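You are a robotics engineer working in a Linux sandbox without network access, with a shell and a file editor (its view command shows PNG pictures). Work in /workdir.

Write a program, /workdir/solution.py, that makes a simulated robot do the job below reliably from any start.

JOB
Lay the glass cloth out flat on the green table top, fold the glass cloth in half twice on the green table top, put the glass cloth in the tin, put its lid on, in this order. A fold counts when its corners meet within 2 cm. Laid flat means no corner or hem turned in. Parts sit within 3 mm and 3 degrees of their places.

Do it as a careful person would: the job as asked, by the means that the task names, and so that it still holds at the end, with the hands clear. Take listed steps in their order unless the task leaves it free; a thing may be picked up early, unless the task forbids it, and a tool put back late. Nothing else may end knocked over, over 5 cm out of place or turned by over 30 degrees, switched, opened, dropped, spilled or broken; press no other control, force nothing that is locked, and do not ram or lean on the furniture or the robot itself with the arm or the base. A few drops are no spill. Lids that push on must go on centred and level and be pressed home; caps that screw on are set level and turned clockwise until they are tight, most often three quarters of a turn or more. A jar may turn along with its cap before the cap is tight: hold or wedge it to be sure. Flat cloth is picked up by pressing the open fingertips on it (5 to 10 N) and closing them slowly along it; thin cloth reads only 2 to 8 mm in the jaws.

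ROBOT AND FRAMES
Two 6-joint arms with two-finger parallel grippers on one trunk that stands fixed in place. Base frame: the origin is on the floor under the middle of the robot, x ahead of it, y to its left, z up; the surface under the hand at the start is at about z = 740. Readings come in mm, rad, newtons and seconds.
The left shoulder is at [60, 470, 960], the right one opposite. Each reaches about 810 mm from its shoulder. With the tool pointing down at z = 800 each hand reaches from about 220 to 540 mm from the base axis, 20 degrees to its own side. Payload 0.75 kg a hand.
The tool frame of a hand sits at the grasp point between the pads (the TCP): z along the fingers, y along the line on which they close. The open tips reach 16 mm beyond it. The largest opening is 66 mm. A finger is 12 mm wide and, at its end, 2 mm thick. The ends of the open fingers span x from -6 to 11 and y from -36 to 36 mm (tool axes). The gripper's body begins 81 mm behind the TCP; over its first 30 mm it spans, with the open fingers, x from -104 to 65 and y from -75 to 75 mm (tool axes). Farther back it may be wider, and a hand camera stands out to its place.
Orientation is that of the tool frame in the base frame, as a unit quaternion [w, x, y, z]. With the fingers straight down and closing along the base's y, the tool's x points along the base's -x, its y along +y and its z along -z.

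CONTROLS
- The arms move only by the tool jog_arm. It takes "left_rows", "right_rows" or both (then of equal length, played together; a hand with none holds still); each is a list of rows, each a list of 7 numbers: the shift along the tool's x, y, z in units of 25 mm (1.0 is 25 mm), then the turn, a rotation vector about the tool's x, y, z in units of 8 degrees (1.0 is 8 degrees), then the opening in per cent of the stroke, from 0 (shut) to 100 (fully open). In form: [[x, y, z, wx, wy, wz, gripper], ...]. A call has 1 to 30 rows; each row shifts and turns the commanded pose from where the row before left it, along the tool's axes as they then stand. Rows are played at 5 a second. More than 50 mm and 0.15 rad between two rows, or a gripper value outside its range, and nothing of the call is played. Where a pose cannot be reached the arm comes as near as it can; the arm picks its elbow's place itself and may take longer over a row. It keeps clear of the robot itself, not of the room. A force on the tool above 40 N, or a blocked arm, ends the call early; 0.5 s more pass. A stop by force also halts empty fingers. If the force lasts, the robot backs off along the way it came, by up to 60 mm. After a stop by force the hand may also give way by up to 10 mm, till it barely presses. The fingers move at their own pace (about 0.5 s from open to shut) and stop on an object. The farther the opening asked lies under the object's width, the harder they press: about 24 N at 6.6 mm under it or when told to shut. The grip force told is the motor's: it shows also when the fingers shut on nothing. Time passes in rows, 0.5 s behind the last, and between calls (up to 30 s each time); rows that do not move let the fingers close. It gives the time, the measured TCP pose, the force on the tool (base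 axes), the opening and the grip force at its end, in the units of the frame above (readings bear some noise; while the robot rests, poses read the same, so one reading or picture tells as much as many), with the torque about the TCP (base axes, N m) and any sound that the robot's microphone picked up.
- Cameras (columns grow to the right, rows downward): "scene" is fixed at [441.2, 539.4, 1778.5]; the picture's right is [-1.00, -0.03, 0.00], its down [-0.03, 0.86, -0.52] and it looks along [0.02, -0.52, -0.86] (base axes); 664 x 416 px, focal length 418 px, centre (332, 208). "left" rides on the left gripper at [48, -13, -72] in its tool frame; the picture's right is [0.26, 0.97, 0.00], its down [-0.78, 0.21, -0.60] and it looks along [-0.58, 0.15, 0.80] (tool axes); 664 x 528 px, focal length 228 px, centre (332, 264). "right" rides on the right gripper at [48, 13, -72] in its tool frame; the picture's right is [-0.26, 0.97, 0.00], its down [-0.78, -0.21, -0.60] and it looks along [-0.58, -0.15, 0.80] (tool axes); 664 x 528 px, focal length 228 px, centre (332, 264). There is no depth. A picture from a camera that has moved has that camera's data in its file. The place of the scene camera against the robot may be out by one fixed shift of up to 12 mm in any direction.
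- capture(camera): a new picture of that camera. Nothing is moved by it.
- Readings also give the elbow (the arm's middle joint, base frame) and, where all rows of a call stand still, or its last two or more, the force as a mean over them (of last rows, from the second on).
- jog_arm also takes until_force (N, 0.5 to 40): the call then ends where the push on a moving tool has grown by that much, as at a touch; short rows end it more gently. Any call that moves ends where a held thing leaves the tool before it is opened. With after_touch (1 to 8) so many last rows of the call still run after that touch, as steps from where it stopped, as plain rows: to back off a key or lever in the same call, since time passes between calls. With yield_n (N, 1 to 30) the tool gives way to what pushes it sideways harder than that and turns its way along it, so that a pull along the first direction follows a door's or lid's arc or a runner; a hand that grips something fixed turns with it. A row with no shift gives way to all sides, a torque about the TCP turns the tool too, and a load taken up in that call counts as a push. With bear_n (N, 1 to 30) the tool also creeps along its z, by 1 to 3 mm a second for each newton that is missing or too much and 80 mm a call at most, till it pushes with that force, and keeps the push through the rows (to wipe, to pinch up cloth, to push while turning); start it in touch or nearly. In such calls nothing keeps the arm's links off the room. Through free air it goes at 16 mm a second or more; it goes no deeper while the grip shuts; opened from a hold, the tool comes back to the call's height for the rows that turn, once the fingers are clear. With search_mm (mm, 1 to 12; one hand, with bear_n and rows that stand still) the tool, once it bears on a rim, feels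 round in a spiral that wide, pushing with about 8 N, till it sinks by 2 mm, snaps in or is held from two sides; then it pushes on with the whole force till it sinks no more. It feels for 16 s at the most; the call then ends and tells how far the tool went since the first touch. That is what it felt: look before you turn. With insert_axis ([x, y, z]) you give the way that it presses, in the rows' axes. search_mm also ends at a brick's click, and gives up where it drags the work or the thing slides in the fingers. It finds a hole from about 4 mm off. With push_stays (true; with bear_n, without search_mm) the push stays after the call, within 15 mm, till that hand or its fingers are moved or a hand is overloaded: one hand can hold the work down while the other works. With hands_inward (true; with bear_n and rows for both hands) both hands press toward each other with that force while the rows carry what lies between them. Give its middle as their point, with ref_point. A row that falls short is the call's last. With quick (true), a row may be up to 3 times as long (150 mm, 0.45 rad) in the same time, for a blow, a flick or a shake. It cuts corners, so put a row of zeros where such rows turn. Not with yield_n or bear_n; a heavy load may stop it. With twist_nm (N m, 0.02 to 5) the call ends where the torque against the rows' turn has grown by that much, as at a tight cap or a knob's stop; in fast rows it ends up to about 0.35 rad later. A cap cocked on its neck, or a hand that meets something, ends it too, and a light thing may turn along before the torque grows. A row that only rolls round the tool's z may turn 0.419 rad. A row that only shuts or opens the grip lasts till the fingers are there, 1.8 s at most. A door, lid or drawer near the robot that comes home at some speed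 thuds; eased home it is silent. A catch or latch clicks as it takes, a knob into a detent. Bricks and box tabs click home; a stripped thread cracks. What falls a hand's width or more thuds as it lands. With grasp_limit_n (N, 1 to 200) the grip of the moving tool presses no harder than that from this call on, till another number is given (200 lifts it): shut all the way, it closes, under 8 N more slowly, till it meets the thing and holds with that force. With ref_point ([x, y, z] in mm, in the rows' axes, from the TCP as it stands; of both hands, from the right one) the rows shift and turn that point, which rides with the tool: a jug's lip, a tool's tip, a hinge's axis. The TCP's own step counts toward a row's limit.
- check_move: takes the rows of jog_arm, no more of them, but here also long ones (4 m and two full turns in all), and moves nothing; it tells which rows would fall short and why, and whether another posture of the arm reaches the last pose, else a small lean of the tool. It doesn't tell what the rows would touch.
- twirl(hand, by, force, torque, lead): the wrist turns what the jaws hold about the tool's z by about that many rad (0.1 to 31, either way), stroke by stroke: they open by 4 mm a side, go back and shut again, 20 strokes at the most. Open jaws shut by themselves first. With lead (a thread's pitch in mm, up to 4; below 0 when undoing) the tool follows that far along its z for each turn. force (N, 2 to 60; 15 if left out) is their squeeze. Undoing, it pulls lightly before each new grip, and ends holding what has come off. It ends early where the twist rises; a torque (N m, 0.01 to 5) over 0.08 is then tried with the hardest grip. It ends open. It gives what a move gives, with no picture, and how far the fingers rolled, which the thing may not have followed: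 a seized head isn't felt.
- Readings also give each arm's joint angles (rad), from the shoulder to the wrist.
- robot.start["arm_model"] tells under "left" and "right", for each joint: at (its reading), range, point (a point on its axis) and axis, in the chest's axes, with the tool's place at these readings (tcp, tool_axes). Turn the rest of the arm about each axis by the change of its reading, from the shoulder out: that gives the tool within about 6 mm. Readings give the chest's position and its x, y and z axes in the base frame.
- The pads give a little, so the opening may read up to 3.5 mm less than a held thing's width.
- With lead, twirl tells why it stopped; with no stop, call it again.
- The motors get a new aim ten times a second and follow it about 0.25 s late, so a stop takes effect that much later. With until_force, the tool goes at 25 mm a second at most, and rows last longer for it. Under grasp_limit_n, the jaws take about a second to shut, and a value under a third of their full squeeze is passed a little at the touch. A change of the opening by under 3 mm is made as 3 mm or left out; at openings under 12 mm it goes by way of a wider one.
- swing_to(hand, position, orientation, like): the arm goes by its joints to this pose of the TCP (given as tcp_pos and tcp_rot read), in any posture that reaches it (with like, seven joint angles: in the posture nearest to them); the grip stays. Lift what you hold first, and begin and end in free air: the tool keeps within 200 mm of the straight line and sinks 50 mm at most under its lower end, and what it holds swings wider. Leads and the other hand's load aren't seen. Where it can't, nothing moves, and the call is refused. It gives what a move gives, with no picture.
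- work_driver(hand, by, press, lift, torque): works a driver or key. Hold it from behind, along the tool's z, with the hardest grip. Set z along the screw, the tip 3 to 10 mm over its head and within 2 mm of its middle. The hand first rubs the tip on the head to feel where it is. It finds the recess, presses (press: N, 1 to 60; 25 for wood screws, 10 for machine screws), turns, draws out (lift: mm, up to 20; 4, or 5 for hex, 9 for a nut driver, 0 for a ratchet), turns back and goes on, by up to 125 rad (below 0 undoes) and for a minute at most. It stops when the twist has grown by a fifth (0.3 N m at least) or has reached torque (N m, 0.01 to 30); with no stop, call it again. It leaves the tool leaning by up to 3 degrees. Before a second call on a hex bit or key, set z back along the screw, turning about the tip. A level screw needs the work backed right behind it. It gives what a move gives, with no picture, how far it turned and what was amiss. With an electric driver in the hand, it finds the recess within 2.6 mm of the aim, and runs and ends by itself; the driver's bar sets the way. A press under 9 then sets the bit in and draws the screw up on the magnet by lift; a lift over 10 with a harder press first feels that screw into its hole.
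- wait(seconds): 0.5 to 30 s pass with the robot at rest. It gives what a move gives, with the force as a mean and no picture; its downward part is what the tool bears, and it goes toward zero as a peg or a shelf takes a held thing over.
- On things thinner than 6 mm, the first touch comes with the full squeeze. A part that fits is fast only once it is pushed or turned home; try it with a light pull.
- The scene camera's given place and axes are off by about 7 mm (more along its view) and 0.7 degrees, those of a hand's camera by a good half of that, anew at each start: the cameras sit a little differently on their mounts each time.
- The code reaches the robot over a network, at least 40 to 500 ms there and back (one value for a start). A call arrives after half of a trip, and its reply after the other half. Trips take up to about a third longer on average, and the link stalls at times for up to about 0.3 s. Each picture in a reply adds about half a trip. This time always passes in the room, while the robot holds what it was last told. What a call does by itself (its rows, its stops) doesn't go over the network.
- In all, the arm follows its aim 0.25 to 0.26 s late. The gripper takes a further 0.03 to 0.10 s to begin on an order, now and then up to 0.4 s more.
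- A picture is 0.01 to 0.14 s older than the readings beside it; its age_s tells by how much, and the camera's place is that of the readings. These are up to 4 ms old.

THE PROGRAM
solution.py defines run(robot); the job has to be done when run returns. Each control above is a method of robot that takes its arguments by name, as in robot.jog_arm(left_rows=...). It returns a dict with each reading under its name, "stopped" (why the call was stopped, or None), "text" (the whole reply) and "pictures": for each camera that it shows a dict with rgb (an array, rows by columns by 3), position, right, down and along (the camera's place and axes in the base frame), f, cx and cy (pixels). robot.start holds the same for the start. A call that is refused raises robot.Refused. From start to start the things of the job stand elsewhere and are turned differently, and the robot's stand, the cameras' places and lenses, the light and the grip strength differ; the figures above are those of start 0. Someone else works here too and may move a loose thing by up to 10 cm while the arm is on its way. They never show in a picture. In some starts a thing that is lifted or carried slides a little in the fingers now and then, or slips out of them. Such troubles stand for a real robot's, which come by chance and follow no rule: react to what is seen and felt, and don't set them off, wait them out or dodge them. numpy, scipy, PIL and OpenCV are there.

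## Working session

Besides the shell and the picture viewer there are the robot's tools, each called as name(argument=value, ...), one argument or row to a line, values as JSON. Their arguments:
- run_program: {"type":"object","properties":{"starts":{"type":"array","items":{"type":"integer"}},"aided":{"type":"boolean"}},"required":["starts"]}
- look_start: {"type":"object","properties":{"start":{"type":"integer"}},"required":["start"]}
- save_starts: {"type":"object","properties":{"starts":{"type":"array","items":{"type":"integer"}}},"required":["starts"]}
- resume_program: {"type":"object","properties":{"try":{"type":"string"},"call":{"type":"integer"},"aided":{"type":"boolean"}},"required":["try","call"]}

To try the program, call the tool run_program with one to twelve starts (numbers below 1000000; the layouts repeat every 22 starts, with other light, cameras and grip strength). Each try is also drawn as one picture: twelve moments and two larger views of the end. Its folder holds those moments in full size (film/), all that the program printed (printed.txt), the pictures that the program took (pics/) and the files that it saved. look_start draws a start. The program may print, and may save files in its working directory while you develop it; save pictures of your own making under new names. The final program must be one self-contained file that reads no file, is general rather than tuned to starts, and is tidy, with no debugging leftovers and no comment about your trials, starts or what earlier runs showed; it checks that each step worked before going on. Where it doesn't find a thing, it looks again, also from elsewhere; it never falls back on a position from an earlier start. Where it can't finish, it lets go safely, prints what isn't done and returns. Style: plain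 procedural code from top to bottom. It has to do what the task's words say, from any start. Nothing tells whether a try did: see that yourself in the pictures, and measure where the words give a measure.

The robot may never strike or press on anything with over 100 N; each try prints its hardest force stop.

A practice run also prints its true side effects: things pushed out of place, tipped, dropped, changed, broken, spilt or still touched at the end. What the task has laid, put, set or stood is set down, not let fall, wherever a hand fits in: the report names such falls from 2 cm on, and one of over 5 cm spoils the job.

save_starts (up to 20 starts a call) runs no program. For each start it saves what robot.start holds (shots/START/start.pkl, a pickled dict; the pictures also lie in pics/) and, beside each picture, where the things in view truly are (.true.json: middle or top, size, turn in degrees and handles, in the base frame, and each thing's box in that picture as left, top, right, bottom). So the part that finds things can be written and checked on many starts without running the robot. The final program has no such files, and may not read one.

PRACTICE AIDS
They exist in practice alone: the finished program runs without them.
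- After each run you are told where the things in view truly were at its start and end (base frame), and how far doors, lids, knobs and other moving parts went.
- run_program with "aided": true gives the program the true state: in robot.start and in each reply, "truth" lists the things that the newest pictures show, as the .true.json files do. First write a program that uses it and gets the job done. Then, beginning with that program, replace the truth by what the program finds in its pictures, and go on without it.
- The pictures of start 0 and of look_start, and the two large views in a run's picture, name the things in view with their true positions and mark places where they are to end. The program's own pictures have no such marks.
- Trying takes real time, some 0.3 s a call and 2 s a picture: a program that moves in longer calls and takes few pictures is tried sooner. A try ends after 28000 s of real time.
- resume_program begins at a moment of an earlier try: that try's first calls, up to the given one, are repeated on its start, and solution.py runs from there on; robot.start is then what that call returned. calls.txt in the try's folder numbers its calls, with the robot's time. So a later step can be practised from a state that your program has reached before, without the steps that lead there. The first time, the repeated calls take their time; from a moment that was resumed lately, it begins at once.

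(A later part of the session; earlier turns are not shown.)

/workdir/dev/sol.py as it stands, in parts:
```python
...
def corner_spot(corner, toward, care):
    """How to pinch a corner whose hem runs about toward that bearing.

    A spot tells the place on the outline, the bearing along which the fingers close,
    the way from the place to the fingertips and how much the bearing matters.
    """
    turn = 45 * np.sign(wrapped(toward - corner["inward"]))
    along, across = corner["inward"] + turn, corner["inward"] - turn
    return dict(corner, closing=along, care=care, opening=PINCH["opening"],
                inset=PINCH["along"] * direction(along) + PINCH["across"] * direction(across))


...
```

run_program(
  starts=[0,1,2,3,4,5,7,9,13,16,18,20],
  aided=true,
)

```text
start 0: the program ran to its end; ended at 212 s after 189 calls; force stops 0; side effects: none; picture: runs/013_start0/film.png
truly, at the start (base frame, mm): glass cloth middle [490.0, -174.0, 761.0], its own corners [[417.0, -138.0, 741.0], [398.0, -264.0, 741.0], [547.0, -149.0, 771.0], [539.0, -61.0, 741.0]], 24% lying open; green table top top [570.0, -135.0, 740.0], turned 90.0 degrees; tin top [410.0, -480.0, 744.0], turned -90.0 degrees; tin lid middle [502.0, 192.0, 757.0], turned 142.0 degrees; tin middle [410.0, -480.0, 765.0], turned -90.0 degrees
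truly, at the end (base frame, mm): glass cloth middle [326.0, -83.0, 745.0], its own corners [[334.0, 103.0, 744.0], [362.0, -250.0, 741.0], [413.0, -260.0, 741.0], [412.0, 92.0, 741.0]], 49% lying open; green table top top [570.0, -135.0, 740.0], turned 90.0 degrees; tin top [410.0, -480.0, 744.0], turned -90.0 degrees; tin lid middle [445.0, 240.0, 757.0], turned 179.0 degrees; tin middle [410.0, -480.0, 765.0], turned -90.0 degrees; tube sleeve middle [363.0, 429.0, 775.0], turned -90.0 degrees; tube sleeve middle [411.0, 429.0, 775.0], turned -90.0 degrees; blue sample tube middle [459.0, 429.0, 785.0], turned -90.0 degrees; yellow sample tube middle [507.0, 429.0, 785.0], turned -90.0 degrees; tube sleeve middle [363.0, 475.0, 775.0], turned -90.0 degrees; tube sleeve middle [411.0, 475.0, 775.0], turned -90.0 degrees

start 1: the program ran to its end; ended at 378 s after 281 calls; force stops 0; side effects: none; picture: runs/013_start1/film.png
truly, at the start (base frame, mm): glass cloth middle [470.0, -3.0, 761.0], its own corners [[381.0, 41.0, 741.0], [388.0, -84.0, 741.0], [502.0, -14.0, 804.0], [493.0, 113.0, 742.0]], 22% lying open; green table top top [570.0, -35.0, 740.0], turned 90.0 degrees; tin top [410.0, -380.0, 744.0], turned -90.0 degrees; tin lid middle [396.0, 251.0, 757.0], turned 18.0 degrees; tin middle [410.0, -380.0, 765.0], turned -90.0 degrees
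truly, at the end (base frame, mm): glass cloth middle [431.0, -47.0, 752.0], its own corners [[453.0, -121.0, 745.0], [290.0, -69.0, 745.0], [519.0, -26.0, 751.0], [511.0, 8.0, 741.0]], 34% lying open; green table top top [570.0, -35.0, 740.0], turned 90.0 degrees; tin top [410.0, -380.0, 744.0], turned -90.0 degrees; tin lid middle [452.0, 342.0, 757.0], turned -1.0 degrees; tin middle [410.0, -380.0, 765.0], turned -90.0 degrees

start 2: the program ran to its end; ended at 402 s after 286 calls; force stops 0; side effects: none; picture: runs/013_start2/film.png
truly, at the start (base frame, mm): glass cloth middle [484.0, 13.0, 756.0], its own corners [[417.0, 82.0, 752.0], [364.0, -34.0, 741.0], [557.0, -22.0, 741.0], [584.0, 106.0, 742.0]], 30% lying open; green table top top [570.0, -35.0, 740.0], turned 90.0 degrees; tin top [410.0, -380.0, 744.0], turned -90.0 degrees; tin lid middle [443.0, 275.0, 757.0], turned 82.0 degrees; tin middle [410.0, -380.0, 765.0], turned -90.0 degrees
truly, at the end (base frame, mm): glass cloth middle [378.0, -18.0, 743.0], its own corners [[204.0, 108.0, 716.0], [261.0, -105.0, 766.0], [561.0, -177.0, 747.0], [482.0, 133.0, 741.0]], 83% lying open; green table top top [570.0, -35.0, 740.0], turned 90.0 degrees; tin top [410.0, -380.0, 744.0], turned -90.0 degrees; tin lid middle [453.0, 349.0, 757.0], turned 90.0 degrees; tin middle [410.0, -380.0, 765.0], turned -90.0 degrees; tube sleeve middle [363.0, 529.0, 775.0], turned -90.0 degrees; tube sleeve middle [411.0, 529.0, 775.0], turned -90.0 degrees; blue sample tube middle [459.0, 529.0, 785.0], turned -90.0 degrees

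start 3: the program ran to its end; ended at 366 s after 330 calls; force stops 0; side effects: none; picture: runs/013_start3/film.png
truly, at the start (base frame, mm): glass cloth middle [469.0, -72.0, 761.0], its own corners [[389.0, -28.0, 741.0], [388.0, -174.0, 741.0], [515.0, -68.0, 741.0], [428.0, 49.0, 741.0]], 25% lying open; green table top top [570.0, -35.0, 740.0], turned 90.0 degrees; tin top [410.0, -380.0, 744.0], turned -90.0 degrees; tin lid middle [428.0, 221.0, 757.0], turned 176.0 degrees; tin middle [410.0, -380.0, 765.0], turned -90.0 degrees
truly, at the end (base frame, mm): glass cloth middle [311.0, 3.0, 753.0], its own corners [[335.0, -7.0, 741.0], [312.0, -102.0, 741.0], [397.0, -58.0, 746.0], [427.0, -24.0, 741.0]], 27% lying open; green table top top [570.0, -35.0, 740.0], turned 90.0 degrees; tin top [410.0, -380.0, 744.0], turned -90.0 degrees; tin lid middle [445.0, 338.0, 757.0], turned 179.0 degrees; tin middle [410.0, -380.0, 765.0], turned -90.0 degrees; tube sleeve middle [363.0, 529.0, 775.0], turned -90.0 degrees; tube sleeve middle [411.0, 529.0, 775.0], turned -90.0 degrees; blue sample tube middle [459.0, 529.0, 785.0], turned -90.0 degrees; yellow sample tube middle [507.0, 529.0, 785.0], turned -90.0 degrees; tube sleeve middle [363.0, 575.0, 775.0], turned -90.0 degrees

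start 4: the program ran to its end; ended at 558 s after 329 calls; force stops 0; side effects: none; picture: runs/013_start4/film.png
truly, at the start (base frame, mm): glass cloth middle [493.0, -51.0, 758.0], its own corners [[419.0, 7.0, 741.0], [373.0, -97.0, 741.0], [569.0, -58.0, 741.0], [543.0, 69.0, 741.0]], 28% lying open; green table top top [570.0, -35.0, 740.0], turned 90.0 degrees; tin top [410.0, -380.0, 744.0], turned -90.0 degrees; tin lid middle [438.0, 262.0, 757.0], turned -104.0 degrees; tin middle [410.0, -380.0, 765.0], turned -90.0 degrees
truly, at the end (base frame, mm): glass cloth middle [340.0, -3.0, 745.0], its own corners [[380.0, -165.0, 750.0], [421.0, -140.0, 741.0], [439.0, 183.0, 747.0], [380.0, 138.0, 742.0]], 55% lying open; green table top top [570.0, -35.0, 740.0], turned 90.0 degrees; tin top [410.0, -380.0, 744.0], turned -90.0 degrees; tin lid middle [452.0, 356.0, 757.0], turned -90.0 degrees; tin middle [410.0, -380.0, 765.0], turned -90.0 degrees; tube sleeve middle [363.0, 529.0, 775.0], turned -90.0 degrees; tube sleeve middle [411.0, 529.0, 775.0], turned -90.0 degrees; blue sample tube middle [459.0, 529.0, 785.0], turned -90.0 degrees

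start 5: the program ran to its end; ended at 323 s after 270 calls; force stops 0; side effects: none; picture: runs/013_start5/film.png
truly, at the start (base frame, mm): glass cloth middle [574.0, 64.0, 758.0], its own corners [[491.0, 125.0, 741.0], [473.0, -9.0, 741.0], [636.0, 42.0, 741.0], [656.0, 188.0, 741.0]], 27% lying open; green table top top [570.0, 65.0, 740.0], turned 90.0 degrees; tin top [410.0, -280.0, 744.0], turned -90.0 degrees; tin lid middle [559.0, 361.0, 757.0], turned 133.0 degrees; tin middle [410.0, -280.0, 765.0], turned -90.0 degrees
truly, at the end (base frame, mm): glass cloth middle [307.0, 0.0, 750.0], its own corners [[293.0, -35.0, 741.0], [234.0, -108.0, 741.0], [435.0, -78.0, 741.0], [397.0, -11.0, 752.0]], 31% lying open; green table top top [570.0, 65.0, 740.0], turned 90.0 degrees; tin top [410.0, -280.0, 744.0], turned -90.0 degrees; tin lid middle [451.0, 407.0, 757.0], turned 179.0 degrees; tin middle [410.0, -280.0, 765.0], turned -90.0 degrees

start 7: the program ran to its end; ended at 444 s after 292 calls; force stops 0; side effects: none; picture: runs/013_start7/film.png
truly, at the start (base frame, mm): glass cloth middle [530.0, 42.0, 759.0], its own corners [[440.0, 112.0, 741.0], [407.0, -23.0, 741.0], [622.0, 29.0, 759.0], [642.0, 150.0, 741.0]], 26% lying open; green table top top [570.0, 65.0, 740.0], turned 90.0 degrees; tin top [410.0, -280.0, 744.0], turned -90.0 degrees; tin lid middle [597.0, 414.0, 757.0], turned -2.0 degrees; tin middle [410.0, -280.0, 765.0], turned -90.0 degrees
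truly, at the end (base frame, mm): glass cloth middle [301.0, 9.0, 752.0], its own corners [[333.0, -41.0, 741.0], [188.0, -91.0, 736.0], [439.0, -83.0, 741.0], [388.0, -34.0, 741.0]], 33% lying open; green table top top [570.0, 65.0, 740.0], turned 90.0 degrees; tin top [411.0, -283.0, 744.0], turned -89.0 degrees; tin lid middle [597.0, 414.0, 757.0], turned -2.0 degrees; tin middle [411.0, -283.0, 765.0], turned -89.0 degrees

start 9: the program ran to its end; ended at 301 s after 207 calls; force stops 0; side effects: none; picture: runs/013_start9/film.png
truly, at the start (base frame, mm): glass cloth middle [476.0, -150.0, 759.0], its own corners [[386.0, -132.0, 741.0], [399.0, -252.0, 741.0], [546.0, -132.0, 741.0], [444.0, -41.0, 741.0]], 24% lying open; green table top top [570.0, -135.0, 740.0], turned 90.0 degrees; tin top [410.0, -480.0, 744.0], turned -90.0 degrees; tin lid middle [408.0, 161.0, 757.0], turned -57.0 degrees; tin middle [410.0, -480.0, 765.0], turned -90.0 degrees
truly, at the end (base frame, mm): glass cloth middle [308.0, -7.0, 751.0], its own corners [[290.0, -66.0, 741.0], [366.0, -119.0, 741.0], [406.0, -105.0, 744.0], [426.0, -6.0, 741.0]], 30% lying open; green table top top [570.0, -135.0, 740.0], turned 90.0 degrees; tin top [410.0, -480.0, 744.0], turned -90.0 degrees; tin lid middle [445.0, 239.0, 757.0], turned -80.0 degrees; tube sleeve middle [363.0, 429.0, 775.0], turned -90.0 degrees; tube sleeve middle [411.0, 429.0, 775.0], turned -90.0 degrees; blue sample tube middle [459.0, 429.0, 785.0], turned -90.0 degrees; tube sleeve middle [363.0, 475.0, 775.0], turned -90.0 degrees; yellow sample tube middle [507.0, 429.0, 785.0], turned -90.0 degrees; tube sleeve middle [411.0, 475.0, 775.0], turned -90.0 degrees; red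 sample tube middle [459.0, 475.0, 785.0], turned -90.0 degrees; tin middle [410.0, -480.0, 765.0], turned -90.0 degrees; centrifuge tube rack middle [435.0, 475.0, 755.0], turned -90.0 degrees; tube sleeve middle [363.0, 521.0, 775.0], turned -90.0 degrees; red sample tube middle [507.0, 475.0, 785.0], turned -90.0 degrees; tube sleeve middle [411.0, 521.0, 775.0], turned -90.0 degrees

start 13: the program ran to its end; ended at 251 s after 206 calls; force stops 0; side effects: none; picture: runs/013_start13/film.png
truly, at the start (base frame, mm): glass cloth middle [418.0, -74.0, 767.0], its own corners [[351.0, -31.0, 741.0], [344.0, -169.0, 741.0], [473.0, -56.0, 813.0], [391.0, 36.0, 741.0]], 21% lying open; green table top top [570.0, -85.0, 740.0], turned 90.0 degrees; tin top [410.0, -430.0, 744.0], turned -90.0 degrees; tin lid middle [461.0, 222.0, 757.0], turned 17.0 degrees; tin middle [410.0, -430.0, 765.0], turned -90.0 degrees
truly, at the end (base frame, mm): glass cloth middle [300.0, 64.0, 748.0], its own corners [[418.0, -5.0, 754.0], [206.0, -56.0, 693.0], [428.0, 90.0, 741.0], [348.0, 108.0, 757.0]], 34% lying open; green table top top [570.0, -85.0, 740.0], turned 90.0 degrees; tin top [410.0, -430.0, 744.0], turned -90.0 degrees; tin lid middle [446.0, 286.0, 757.0], turned 0.0 degrees; tube sleeve middle [363.0, 479.0, 775.0], turned -90.0 degrees; tube sleeve middle [411.0, 479.0, 775.0], turned -90.0 degrees; blue sample tube middle [459.0, 479.0, 785.0], turned -90.0 degrees; tube sleeve middle [363.0, 525.0, 775.0], turned -90.0 degrees; tin middle [410.0, -430.0, 765.0], turned -90.0 degrees; tube sleeve middle [411.0, 525.0, 775.0], turned -90.0 degrees; yellow sample tube middle [507.0, 479.0, 785.0], turned -90.0 degrees; red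 sample tube middle [459.0, 525.0, 785.0], turned -90.0 degrees; centrifuge tube rack middle [435.0, 525.0, 755.0], turned -90.0 degrees; tube sleeve middle [363.0, 571.0, 775.0], turned -90.0 degrees; red sample tube middle [507.0, 525.0, 785.0], turned -90.0 degrees; tube sleeve middle [411.0, 571.0, 775.0], turned -90.0 degrees

start 16: the program ran to its end; ended at 533 s after 336 calls; force stops 0; side effects: none; picture: runs/013_start16/film.png
truly, at the start (base frame, mm): glass cloth middle [533.0, 161.0, 759.0], its own corners [[448.0, 174.0, 742.0], [485.0, 44.0, 741.0], [581.0, 172.0, 741.0], [506.0, 286.0, 741.0]], 25% lying open; green table top top [570.0, 165.0, 740.0], turned 90.0 degrees; tin top [410.0, -180.0, 744.0], turned -90.0 degrees; tin lid middle [415.0, 484.0, 757.0], turned 57.0 degrees; tin middle [410.0, -180.0, 765.0], turned -90.0 degrees
truly, at the end (base frame, mm): glass cloth middle [328.0, 141.0, 745.0], its own corners [[354.0, 320.0, 743.0], [378.0, -31.0, 741.0], [441.0, -36.0, 746.0], [438.0, 319.0, 742.0]], 53% lying open; green table top top [570.0, 165.0, 740.0], turned 90.0 degrees; tin top [407.0, -198.0, 744.0], turned -88.0 degrees; tin lid middle [445.0, 517.0, 757.0], turned 91.0 degrees; tin middle [407.0, -198.0, 765.0], turned -88.0 degrees

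start 18: the program ran to its end; ended at 379 s after 329 calls; force stops 1, the hardest at 40 N; side effects: none; picture: runs/013_start18/film.png
truly, at the start (base frame, mm): glass cloth middle [486.0, -184.0, 763.0], its own corners [[440.0, -131.0, 741.0], [388.0, -242.0, 741.0], [537.0, -203.0, 795.0], [559.0, -79.0, 741.0]], 20% lying open; green table top top [570.0, -135.0, 740.0], turned 90.0 degrees; tin top [410.0, -480.0, 744.0], turned -90.0 degrees; tin lid middle [549.0, 180.0, 757.0], turned 21.0 degrees; tin middle [410.0, -480.0, 765.0], turned -90.0 degrees; tube sleeve middle [363.0, 429.0, 775.0], turned -90.0 degrees; tube sleeve middle [411.0, 429.0, 775.0], turned -90.0 degrees
truly, at the end (base frame, mm): glass cloth middle [329.0, -74.0, 746.0], its own corners [[430.0, 89.0, 753.0], [411.0, -223.0, 741.0], [330.0, -242.0, 741.0], [292.0, 102.0, 741.0]], 51% lying open; green table top top [570.0, -135.0, 740.0], turned 90.0 degrees; tin top [410.0, -480.0, 744.0], turned -90.0 degrees; tin lid middle [465.0, 204.0, 757.0], turned -6.0 degrees; tin middle [410.0, -480.0, 765.0], turned -90.0 degrees; tube sleeve middle [363.0, 429.0, 775.0], turned -90.0 degrees; tube sleeve middle [411.0, 429.0, 775.0], turned -90.0 degrees; blue sample tube middle [459.0, 429.0, 785.0], turned -90.0 degrees; yellow sample tube middle [507.0, 429.0, 785.0], turned -90.0 degrees; tube sleeve middle [363.0, 475.0, 775.0], turned -90.0 degrees; tube sleeve middle [411.0, 475.0, 775.0], turned -90.0 degrees

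start 20: the program ran to its end; ended at 546 s after 376 calls; force stops 0; side effects: none; picture: runs/013_start20/film.png
truly, at the start (base frame, mm): glass cloth middle [479.0, -55.0, 761.0], its own corners [[398.0, 12.0, 741.0], [363.0, -104.0, 741.0], [519.0, -50.0, 801.0], [559.0, 58.0, 741.0]], 23% lying open; green table top top [570.0, -35.0, 740.0], turned 90.0 degrees; tin top [410.0, -380.0, 744.0], turned -90.0 degrees; tin lid middle [552.0, 276.0, 757.0], turned -179.0 degrees; tube sleeve middle [363.0, 621.0, 775.0], turned -90.0 degrees; tube sleeve middle [411.0, 621.0, 775.0], turned -90.0 degrees; yellow sample tube middle [459.0, 621.0, 785.0], turned -90.0 degrees; tube sleeve middle [363.0, 575.0, 775.0], turned -90.0 degrees; tube sleeve middle [411.0, 575.0, 775.0], turned -90.0 degrees; red sample tube middle [459.0, 575.0, 785.0], turned -90.0 degrees; bench centrifuge middle [445.0, 775.0, 796.0], turned -90.0 degrees; tin middle [410.0, -380.0, 765.0], turned -90.0 degrees; blue sample tube middle [507.0, 621.0, 785.0], turned -90.0 degrees; tube sleeve middle [363.0, 529.0, 775.0], turned -90.0 degrees; tube sleeve middle [411.0, 529.0, 775.0], turned -90.0 degrees; blue sample tube middle [459.0, 529.0, 785.0], turned -90.0 degrees
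truly, at the end (base frame, mm): glass cloth middle [456.0, 18.0, 742.0], its own corners [[294.0, 195.0, 747.0], [285.0, -158.0, 743.0], [633.0, -145.0, 754.0], [614.0, 195.0, 742.0]], 95% lying open; green table top top [570.0, -35.0, 740.0], turned 90.0 degrees; tin top [410.0, -380.0, 744.0], turned -90.0 degrees; tin lid middle [449.0, 349.0, 757.0], turned 180.0 degrees; tin middle [410.0, -380.0, 765.0], turned -90.0 degrees; blue sample tube middle [459.0, 529.0, 785.0], turned -90.0 degrees; yellow sample tube middle [507.0, 529.0, 785.0], turned -90.0 degrees; tube sleeve middle [411.0, 529.0, 775.0], turned -90.0 degrees; tube sleeve middle [363.0, 529.0, 775.0], turned -90.0 degrees; red sample tube middle [507.0, 575.0, 785.0], turned -90.0 degrees; tube sleeve middle [411.0, 575.0, 775.0], turned -90.0 degrees
```

```bash
cd /workdir; cat dev/lg.sh; for s in 0 1 2 3 4 5 7 9 13 16 18 20; do echo "== $s"; grep -E "ROUND|VAR|FOLD|UNFIN|EMPTY|SLIP|LOST|pull|lay " runs/013_start$s/log.txt | cut -c1-110 | sed 's/along=//;s/across=//;s/opening=//;s/release=//' | tr '\n' ';' | tr -s ' '; echo; done
```

```text
#!/bin/bash
# lg.sh run starts... : compact log
r=$1; shift
for s in "$@"; do echo "== $s"; grep -E "${G:-ROUND|EMPTY|SLIP|LOST|UNFIN|FOLD|pull|TRUE (hang|fold)|corner .*\(\)$}" runs/${r}_start$s/log.txt | cut -c1-${W:-130}; done
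== 0
 25.2 ROUND 0 area 0.24 a hem is short or bent, a corner is blunt; 25.2 VAR 13 9 32 0; 25.2 pull right [391.4 -133.4] [326.4 -20.8]; 53.0 ROUND 1 area 0.27 6 corners show; 53.0 VAR 13 9 32 0; 78.7 lay 680 254.0; 94.8 ROUND 2 area 1.00 a hem is short or bent; 94.8 VAR 13 9 32 2;115.7 lay 244.0 615;132.9 ROUND 3 area 1.04 a corner is blunt;132.9 VAR 13 9 32 2;154.0 lay 680 254.0;171.0 ROUND 4 area 1.04 ;171.0 VAR 24 10 40 1;201.8 FOLD1 scoop=True True;208.7 FOLD2 False;
== 1
 26.2 ROUND 0 area 0.23 a hem is short or bent, a corner is blunt; 26.2 VAR 13 9 32 2; 26.2 pull left [366.8 28.1] [301.8 140.7]; 55.1 ROUND 1 area 0.30 a hem is short or bent, a corner is blunt; 55.1 VAR 13 9 32 2; 85.0 lay 700 254.0;103.7 ROUND 2 area 1.03 a hem is short or bent, a corner is blunt;103.7 VAR 24 10 40 1;127.8 lay 245.0 615;148.1 ROUND 3 area 1.03 a corner is blunt;148.1 VAR 24 10 40 1;172.4 lay 245.0 615;195.9 ROUND 4 area 1.01 a corner is blunt;195.9 VAR 10 9 40 2;219.9 lay 244.0 615;238.7 ROUND 5 area 1.05 a corner is blunt;238.7 VAR 10 9 40 2;254.5 LOST left stopped in row 4 (left hand): the held thing left the tool; the commanded pose is now the meas;254.5 LOST right stopped in row 4 (left hand): the held thing left the tool; the commanded pose is now the mea;254.5 SLIPPED;254.5 lay 244.0 615;276.4 ROUND 6 area 0.40 3 corners show;276.4 VAR 8 9 30 0;296.8 EMPTY (right);313.2 lay 680 254.0;330.3 LOST left None [308.8 279.1 1026.9] [426.0 184.3 1025.2] time: 330.3;330.3 LOST right None [428.8 -213.7 1023.7] [425.7 -189.0 1027.7] time: 330.3;330.3 ROUND 7 area 0.38 2 corners show;330.3 VAR 8 9 30 0;358.5 LOST left stopped in row 1 (left hand): the held thing left the tool; the commanded pose is now the meas;358.5 LOST right stopped in row 1 (left hand): the held thing left the tool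; the commanded pose is now the mea;358.5 SLIPPED;358.5 lay 680 254.0;372.7 UNFINISHED the cloth does not come to lie flat;
== 2
 29.8 ROUND 0 area 0.31 a hem is short or bent, a corner is blunt; 29.8 VAR 24 10 40 1; 29.8 pull right [365.2 -31.3] [300.2 -143.9]; 61.0 ROUND 1 area 0.53 a hem is short or bent, a corner is blunt; 61.0 VAR 24 10 40 1; 93.1 lay 700 255.0;115.9 ROUND 2 area 0.91 a hem is short or bent, a corner is blunt;115.9 VAR 10 9 40 2;135.2 EMPTY (right);157.1 lay 244.0 615;177.3 ROUND 3 area 0.98 3 corners show;177.3 VAR 10 9 40 2;206.8 lay 700 254.0;227.2 ROUND 4 area 1.02 3 corners show;227.2 VAR 8 9 30 0;247.8 EMPTY (left);264.4 EMPTY (left);292.1 ROUND 5 area 1.02 3 corners show;292.1 VAR 8 9 30 0;314.9 EMPTY (left);331.2 EMPTY (left);358.8 ROUND 6 area 1.00 5 corners show;358.8 VAR 13 9 32 1;367.3 ROUND 7 area 1.00 a hem is short or bent, a corner is blunt;367.3 VAR 13 9 32 1;367.3 pull right [250.0 -208.9] [272.5 -80.8];397.4 UNFINISHED the cloth does not come to lie flat;
== 3
 33.7 ROUND 0 area 0.24 6 corners show; 33.7 VAR 10 9 40 2; 33.7 pull left [373.7 -28.7] [308.7 83.8]; 58.7 ROUND 1 area 0.30 7 corners show; 58.7 VAR 10 9 40 2; 84.3 lay 700 254.0;101.6 ROUND 2 area 0.96 ;101.6 VAR 8 9 30 0;123.7 lay 244.0 615;139.6 ROUND 3 area 1.03 a corner is blunt, a hem is short or bent;139.6 VAR 8 9 30 0;163.8 lay 700 254.0;179.7 ROUND 4 area 1.03 a corner is blunt;179.7 VAR 13 9 32 1;200.9 lay 244.0 615;219.6 ROUND 5 area 1.04 a corner is blunt, a hem is short or bent;219.6 VAR 13 9 32 1;242.5 lay 700 254.0;262.9 ROUND 6 area 1.03 a corner is blunt;262.9 VAR 13 9 32 0;282.5 lay 244.0 615;297.8 ROUND 7 area 1.03 ;297.8 VAR 13 9 32 0;326.4 FOLD1 scoop=False True;340.0 EMPTY (left);362.9 FOLD2 True;
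== 4
 36.9 ROUND 0 area 0.29 a hem is short or bent, a corner is blunt; 36.9 VAR 8 9 30 0; 36.9 pull left [382.1 4.9] [317.1 117.5]; 74.0 ROUND 1 area 0.40 a hem is short or bent, a corner is blunt; 74.0 VAR 8 9 30 0;100.4 EMPTY (right);129.0 lay 700 254.0;150.3 ROUND 2 area 1.04 a hem is short or bent, a corner is blunt;150.3 VAR 13 9 32 1;180.7 lay 244.0 615;206.2 ROUND 3 area 1.03 a hem is short or bent, a corner is blunt;206.2 VAR 13 9 32 1;243.4 lay 700 254.0;274.1 ROUND 4 area 1.04 3 corners show;274.1 VAR 13 9 32 0;309.8 lay 244.0 615;330.3 ROUND 5 area 1.04 3 corners show;330.3 VAR 13 9 32 0;359.4 lay 244.0 615;380.3 ROUND 6 area 1.03 3 corners show;380.3 VAR 13 9 32 2;409.9 lay 244.0 615;432.1 ROUND 7 area 1.04 3 corners show;432.1 VAR 13 9 32 2;470.3 lay 700 254.0;492.8 UNFINISHED the cloth does not come to lie flat;538.8 FOLD1 scoop=True True;550.0 FOLD2 False;
== 5
 27.9 ROUND 0 area 0.26 7 corners show; 27.9 VAR 13 9 32 1; 27.9 pull right [478.1 -13.5] [413.1 -126.0]; 57.6 ROUND 1 area 0.38 3 corners show; 57.6 VAR 13 9 32 1; 80.3 lay 700 254.0;102.6 ROUND 2 area 1.02 a hem is short or bent, a corner is blunt;102.6 VAR 13 9 32 0;121.3 lay 244.0 615;137.2 ROUND 3 area 1.03 a hem is short or bent, a corner is blunt;137.2 VAR 13 9 32 0;156.1 lay 244.0 615;171.1 ROUND 4 area 1.04 a hem is short or bent, a corner is blunt;171.1 VAR 13 9 32 2;198.4 lay 700 254.0;216.2 ROUND 5 area 1.06 a corner is blunt;216.2 VAR 13 9 32 2;240.7 lay 244.0 615;262.4 ROUND 6 area 1.05 ;262.4 VAR 24 10 40 1;291.5 FOLD1 scoop=False True;319.6 FOLD2 True;
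== 7
 17.7 ROUND 0 area 0.26 a hem is short or bent, a corner is blunt; 17.7 VAR 13 9 32 2; 17.7 pull right [409.6 -22.6] [310.0 -106.2]; 46.4 ROUND 1 area 0.63 5 corners show; 46.4 VAR 13 9 32 2; 80.0 lay 700 254.0;100.7 ROUND 2 area 0.98 a hem is short or bent;100.7 VAR 24 10 40 1;130.3 lay 245.0 615;152.0 ROUND 3 area 1.02 a hem is short or bent, a corner is blunt;152.0 VAR 24 10 40 1;183.8 lay 700 255.0;208.5 ROUND 4 area 1.03 a hem is short or bent;208.5 VAR 10 9 40 2;235.9 lay 244.0 615;257.7 ROUND 5 area 1.03 a corner is blunt;257.7 VAR 10 9 40 2;289.4 lay 700 254.0;310.8 ROUND 6 area 1.05 a corner is blunt;310.8 VAR 8 9 30 0;341.2 lay 244.0 615;360.2 ROUND 7 area 1.04 ;360.2 VAR 8 9 30 0;398.4 FOLD1 scoop=False True;437.4 FOLD2 True;
== 9
 31.4 ROUND 0 area 0.23 5 corners show; 31.4 VAR 10 9 40 2; 31.4 pull right [360.3 -120.0] [295.3 -7.4]; 66.6 ROUND 1 area 0.35 6 corners show; 66.6 VAR 10 9 40 2; 96.8 lay 680 254.0;118.4 ROUND 2 area 0.94 5 corners show;118.4 VAR 8 9 30 0;148.1 lay 244.0 615;167.8 ROUND 3 area 1.04 ;167.8 VAR 8 9 30 0;200.1 lay 700 254.0;220.1 ROUND 4 area 1.05 ;220.1 VAR 13 9 32 1;257.5 FOLD1 scoop=False True;293.9 FOLD2 True;
== 13
 24.4 ROUND 0 area 0.22 3 corners show; 24.4 VAR 13 9 32 2; 24.4 pull left [323.8 -36.2] [301.2 91.8]; 50.3 ROUND 1 area 0.28 a corner is blunt, a hem is short or bent; 50.3 VAR 13 9 32 2; 75.2 lay 700 254.0; 97.8 ROUND 2 area 1.03 ; 97.8 VAR 24 10 40 1;123.1 lay 245.0 615;142.3 ROUND 3 area 1.03 a corner is blunt;142.3 VAR 24 10 40 1;162.9 LOST left stopped in row 1 (left hand): the held thing left the tool; the commanded pose is now the meas;162.9 LOST right stopped in row 1 (left hand): the held thing left the tool; the commanded pose is now the mea;162.9 SLIPPED;162.9 lay 700 255.0;185.9 ROUND 4 area 0.38 a corner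 is blunt, a hem is short or bent;185.9 VAR 10 9 40 2;207.5 lay 700 254.0;232.3 ROUND 5 area 0.35 8 corners show;232.3 VAR 10 9 40 2;238.4 ROUND 6 area 0.36 8 corners show;238.4 VAR 8 9 30 0;244.4 ROUND 7 area 0.35 6 corners show;244.4 VAR 8 9 30 0;247.6 UNFINISHED the cloth does not come to lie flat;
== 16
 37.2 ROUND 0 area 0.25 3 corners show; 37.2 VAR 8 9 30 0; 37.2 pull left [420.4 166.0] [298.2 210.5]; 76.1 ROUND 1 area 0.31 5 corners show; 76.1 VAR 8 9 30 0;117.7 lay 660 254.0;139.0 ROUND 2 area 1.01 ;139.0 VAR 13 9 32 1;174.6 lay 520 254.0;201.8 ROUND 3 area 0.72 a corner is blunt, a hem is short or bent;201.8 VAR 13 9 32 1;238.2 lay 520 254.0;265.4 ROUND 4 area 0.77 a corner is blunt, a hem is short or bent;265.4 VAR 13 9 32 0;291.2 EMPTY (left);320.1 lay 520 254.0;339.8 ROUND 5 area 0.71 a hem is short or bent;339.8 VAR 13 9 32 0;376.3 lay 520 254.0;395.5 ROUND 6 area 0.70 a hem is short or bent;395.5 VAR 13 9 32 2;432.2 lay 660 254.0;455.1 ROUND 7 area 1.03 ;455.1 VAR 13 9 32 2;481.5 EMPTY (right);515.0 FOLD1 scoop=True True;526.2 FOLD2 False;
== 18
 26.0 ROUND 0 area 0.20 5 corners show; 26.0 VAR 13 9 32 0; 26.0 pull right [400.9 -138.6] [335.9 -26.0]; 56.0 ROUND 1 area 0.22 5 corners show; 56.0 VAR 13 9 32 0; 56.0 pull left [334.0 12.2] [311.4 140.2]; 87.0 ROUND 2 area 0.24 6 corners show; 87.0 VAR 13 9 32 2; 87.0 pull right [212.0 32.1] [277.0 -80.5]; 94.2 LOST right None [212.5 58.0 814.5] [210.2 68.3 766.9] time: 94.2; 95.0 LOST right None [208.8 63.3 810.1] [207.5 78.8 766.9] time: 95.0; 95.8 LOST right None [208.8 63.6 810.1] [207.3 79.1 749.9] time: 95.8; 96.6 LOST right None [208.8 63.8 810.1] [207.3 79.1 744.5] time: 96.6; 97.4 LOST right None [208.7 63.9 810.1] [207.3 79.1 739.0] time: 97.4; 98.2 LOST right None [208.7 64.0 810.1] [207.3 79.1 733.6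] time: 98.2;101.0 EMPTY (right);103.2 LOST right None [204.2 68.9 831.6] [211.1 74.2 766.9] time: 103.2;104.0 LOST right None [203.9 68.9 822.3] [217.9 79.1 767.0] time: 104.0;104.8 LOST right None [204.0 69.3 821.8] [218.0 79.1 750.0] time: 104.8;105.6 LOST right None [204.0 69.4 821.8] [218.0 79.1 744.5] time: 105.6;106.4 LOST right None [204.5 69.4 821.7] [218.0 79.1 739.0] time: 106.4;107.2 LOST right None [204.5 69.5 821.7] [218.0 79.2 733.5] time: 107.2;110.7 EMPTY (right);112.8 LOST right None [210.7 77.0 816.3] [212.0 79.7 767.0] time: 112.8;113.6 LOST right None [210.3 77.7 816.2] [213.2 82.3 767.0] time: 113.6;114.4 LOST right None [210.3 77.7 816.1] [213.3 82.4 749.9] time: 114.4;115.2 LOST right None [210.2 77.7 816.0] [213.3 82.4 744.4] time: 115.2;116.0 LOST right None [210.2 77.6 815.9] [213.3 82.4 738.9] time: 116.0;116.8 LOST right None [210.1 77.6 815.9] [213.3 82.4 733.4] time: 116.8;123.4 LOST right None [211.7 76.6 800.6] [213.1 82.1 848.0] time: 123.4;128.6 ROUND 3 area 0.24 6 corners show;128.6 VAR 13 9 32 2;128.6 pull right [216.7 41.0] [281.7 -71.6];156.4 ROUND 4 area 0.22 a hem is short or bent;156.4 VAR 24 10 40 1;172.0 LOST left stopped in row 1 (left hand): the force on the tool passed its limit at 40 N (the readings are;172.0 LOST right stopped in row 1 (left hand): the force on the tool passed its limit at 40 N (the readings ar;173.3 EMPTY (left);182.5 EMPTY (left);198.3 lay 620 255.0;225.2 LOST left None [336.3 141.3 1068.2] [427.3 101.8 1026.1] time: 225.2;225.2 LOST right None [432.5 -270.9 1032.1] [427.2 -270.7 1032.7] time: 225.2;225.2 ROUND 5 area 0.61 18 corners show;225.2 VAR 24 10 40 1;225.2 pull right [250.9 -190.0] [273.5 -62.0];248.4 ROUND 6 area 0.54 17 corners show;248.4 VAR 10 9 40 2;267.6 lay 660 254.0;285.7 ROUND 7 area 0.89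 6 corners show;285.7 VAR 10 9 40 2;299.8 EMPTY (left);308.9 EMPTY (left);311.5 LOST left None [562.8 85.5 805.1] [551.3 77.0 760.9] time: 311.5;322.4 lay 244.0 615;336.8 UNFINISHED the cloth does not come to lie flat;369.3 FOLD1 scoop=True True;376.3 FOLD2 False;
== 20
 47.6 ROUND 0 area 0.24 6 corners show; 47.6 VAR 24 10 40 1; 47.6 pull left [389.8 13.0] [367.3 141.0]; 85.2 ROUND 1 area 0.34 5 corners show; 85.2 VAR 24 10 40 1;115.8 lay 700 255.0;137.7 ROUND 2 area 0.82 5 corners show;137.7 VAR 10 9 40 2;160.2 lay 244.0 615;182.3 ROUND 3 area 0.94 3 corners show;182.3 VAR 10 9 40 2;212.7 lay 700 254.0;235.3 ROUND 4 area 1.05 a corner is blunt;235.3 VAR 8 9 30 0;255.7 EMPTY (right);272.9 EMPTY (right);300.8 ROUND 5 area 1.04 5 corners show;300.8 VAR 8 9 30 0;300.8 pull left [249.0 213.6] [271.5 85.6];328.5 ROUND 6 area 0.89 5 corners show;328.5 VAR 13 9 32 1;361.2 lay 244.0 615;389.2 ROUND 7 area 1.02 a corner is blunt;389.2 VAR 13 9 32 1;412.5 EMPTY (right);429.4 EMPTY (right);461.5 UNFINISHED the cloth does not come to lie flat;490.6 EMPTY (right);507.9 EMPTY (right);530.5 FOLD1 scoop=True False;539.8 FOLD2 False;
```

```bash
cd /workdir && cat dev/m.py; ls runs/013_start0 | tr '\n' ' '
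```

```text
import sys,cv2,numpy as np,glob
# montage: out cols scale files...
out,cols,sc=sys.argv[1],int(sys.argv[2]),float(sys.argv[3])
ims=[]
for f in sys.argv[4:]:
    crop=None
    if '@' in f: f,c=f.split('@'); crop=[int(x) for x in c.split(',')]
    im=cv2.imread(f)
    if crop: im=im[crop[1]:crop[3],crop[0]:crop[2]]
    im=cv2.resize(im,None,fx=sc,fy=sc,interpolation=cv2.INTER_AREA if sc<1 else cv2.INTER_CUBIC)
    cv2.putText(im,f.split('/')[-1][:-4],(3,12),0,.42,(0,255,255),1)
    ims.append(im)
H=max(i.shape[0] for i in ims);W=max(i.shape[1] for i in ims)
rows=(len(ims)+cols-1)//cols
M=np.zeros((rows*H,cols*W,3),np.uint8)
for k,im in enumerate(ims): M[k//cols*H:k//cols*H+im.shape[0],k%cols*W:k%cols*W+im.shape[1]]=im
cv2.imwrite('/workdir/view/'+out+'.png',M)
calls.txt caps.pkl d001_survey.png d002_hoverr.png d003_survey.png d004_hoverl.png d005_hoverr.png d006_rell.png d007_relr.png d008_survey.png d009_hoverl.png d010_hoverr.png d011_rell.png d012_relr.png d013_survey.png d014_hoverl.png d015_hoverr.png d016_rell.png d017_relr.png d018_flat.png d019_edgel.png d020_edger.png d021_rell.png d022_relr.png d023_fold1.png d024_edgel.png d025_edger.png d026_fold2.png film film.png log.txt pics printed.txt solution.py state_end.pkl state_flat.pkl state_fold1.pkl state_room.pkl 
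```

```bash
cd /workdir && python3 dev/m.py a 6 0.85 $(for s in 0 3 5 7 9 16; do ls runs/013_start$s/d*_flat.png; done) $(for s in 0 3 5 7 9 16; do ls runs/013_start$s/d*_fold1.png; done) $(for s in 0 3 5 7 9 16; do ls runs/013_start$s/d*_fold2.png; done); for s in 0 3 5 7 9 16; do echo == $s; grep -E "TRUE" runs/013_start$s/log.txt | tail -7 | cut -c1-150; done
```

```text
== 0
156.4 TRUE hang open 0.13 top 1154.0 ((658 75 1116) (664 -233 1125) (699 -261 843) (696 85 839))
167.1 TRUE rel open 0.98 top 752.0 ((238 85 742) (247 -267 741) (597 -254 751) (580 94 741))
171.0 TRUE survey open 0.98 top 752.0 ((238 85 742) (247 -267 741) (597 -254 751) (580 94 741))
188.4 TRUE fold hang open 0.26 top 959.0 ((430 93 803) (456 -248 801) (494 -256 798) (485 87 807))
201.8 TRUE rel open 0.49 top 764.0 ((334 103 744) (362 -250 741) (413 -260 741) (412 92 741))
205.7 TRUE survey open 0.49 top 764.0 ((334 103 744) (362 -250 741) (413 -260 741) (412 92 741))
211.2 TRUE survey open 0.49 top 764.0 ((334 103 744) (362 -250 741) (413 -260 741) (412 92 741))
== 3
297.8 TRUE survey open 0.99 top 761.0 ((266 168 741) (286 -181 755) (621 -165 761) (618 172 752))
317.4 TRUE fold hang open 0.09 top 956.0 ((492 193 804) (474 -151 780) (502 -171 780) (507 175 781))
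326.4 TRUE rel open 0.52 top 761.0 ((403 198 743) (419 -143 741) (440 -170 749) (435 179 748))
328.9 TRUE survey open 0.52 top 761.0 ((403 198 743) (419 -143 741) (440 -170 749) (435 179 748))
354.0 TRUE fold hang open 0.14 top 958.0 ((323 -59 753) (311 -172 745) (405 -139 801) (436 -127 796))
362.9 TRUE rel open 0.27 top 778.0 ((335 -7 741) (312 -102 741) (397 -58 746) (427 -24 741))
366.1 TRUE survey open 0.27 top 778.0 ((335 -7 741) (312 -102 741) (397 -58 746) (427 -24 741))
== 5
262.4 TRUE survey open 0.98 top 752.0 ((260 207 750) (277 -138 743) (629 -123 741) (610 220 741))
282.5 TRUE fold hang open 0.09 top 958.0 ((477 220 798) (488 -128 784) (494 -142 781) (483 202 778))
291.5 TRUE rel open 0.52 top 763.0 ((402 228 741) (422 -127 741) (437 -137 741) (431 209 741))
293.9 TRUE survey open 0.52 top 763.0 ((402 228 741) (422 -127 741) (437 -137 741) (431 209 741))
309.8 TRUE fold hang open 0.18 top 954.0 ((287 -66 741) (262 -148 741) (428 -189 822) (418 -125 790))
319.6 TRUE rel open 0.31 top 781.0 ((293 -35 741) (234 -108 741) (435 -78 741) (397 -11 752))
322.6 TRUE survey open 0.31 top 781.0 ((293 -35 741) (234 -108 741) (435 -78 741) (397 -11 752))
== 7
360.2 TRUE survey open 0.99 top 750.0 ((268 205 741) (273 -146 746) (623 -141 741) (622 202 750))
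386.7 TRUE fold hang open 0.08 top 961.0 ((474 206 776) (463 -143 787) (466 -144 784) (477 208 776))
398.4 TRUE rel open 0.50 top 755.0 ((427 214 745) (424 -142 741) (435 -141 741) (433 212 751))
402.5 TRUE survey open 0.50 top 755.0 ((427 214 745) (424 -142 741) (435 -141 741) (433 212 751))
424.6 TRUE fold hang open 0.19 top 957.0 ((335 -73 741) (258 -144 741) (422 -136 805) (404 -79 783))
437.4 TRUE rel open 0.33 top 783.0 ((333 -41 741) (188 -91 736) (439 -83 741) (388 -34 741))
442.6 TRUE survey open 0.33 top 783.0 ((333 -41 741) (188 -91 736) (439 -83 741) (388 -34 741))
== 9
220.1 TRUE survey open 1.00 top 751.0 ((246 92 744) (252 -254 751) (606 -254 748) (595 99 750))
245.6 TRUE fold hang open 0.07 top 957.0 ((455 95 782) (451 -250 781) (467 -256 777) (484 94 783))
257.5 TRUE rel open 0.50 top 754.0 ((428 94 745) (437 -258 741) (441 -260 748) (432 93 753))
261.4 TRUE survey open 0.50 top 754.0 ((428 94 745) (437 -258 741) (441 -260 748) (432 93 753))
282.1 TRUE fold hang open 0.17 top 949.0 ((291 -103 742) (340 -203 741) (400 -206 772) (436 -102 802))
293.9 TRUE rel open 0.30 top 779.0 ((290 -66 741) (366 -119 741) (406 -105 744) (426 -6 741))
299.2 TRUE survey open 0.30 top 779.0 ((290 -66 741) (366 -119 741) (406 -105 744) (426 -6 741))
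== 16
435.0 TRUE hang open 0.11 top 1158.0 ((652 297 1135) (645 -34 1125) (644 -27 828) (690 319 846))
448.9 TRUE rel open 0.99 top 751.0 ((231 283 743) (244 -66 750) (597 -56 746) (585 296 741))
455.1 TRUE survey open 0.99 top 751.0 ((231 283 743) (244 -66 750) (597 -56 746) (585 296 741))
502.1 TRUE fold hang open 0.22 top 967.0 ((449 321 817) (475 -22 785) (555 6 770) (484 333 819))
515.0 TRUE rel open 0.53 top 773.0 ((354 320 743) (378 -31 741) (441 -36 746) (438 319 742))
521.0 TRUE survey open 0.53 top 773.0 ((354 320 743) (378 -31 741) (441 -36 746) (438 319 742))
530.9 TRUE survey open 0.53 top 773.0 ((354 320 743) (378 -31 741) (441 -36 746) (438 319 742))
```

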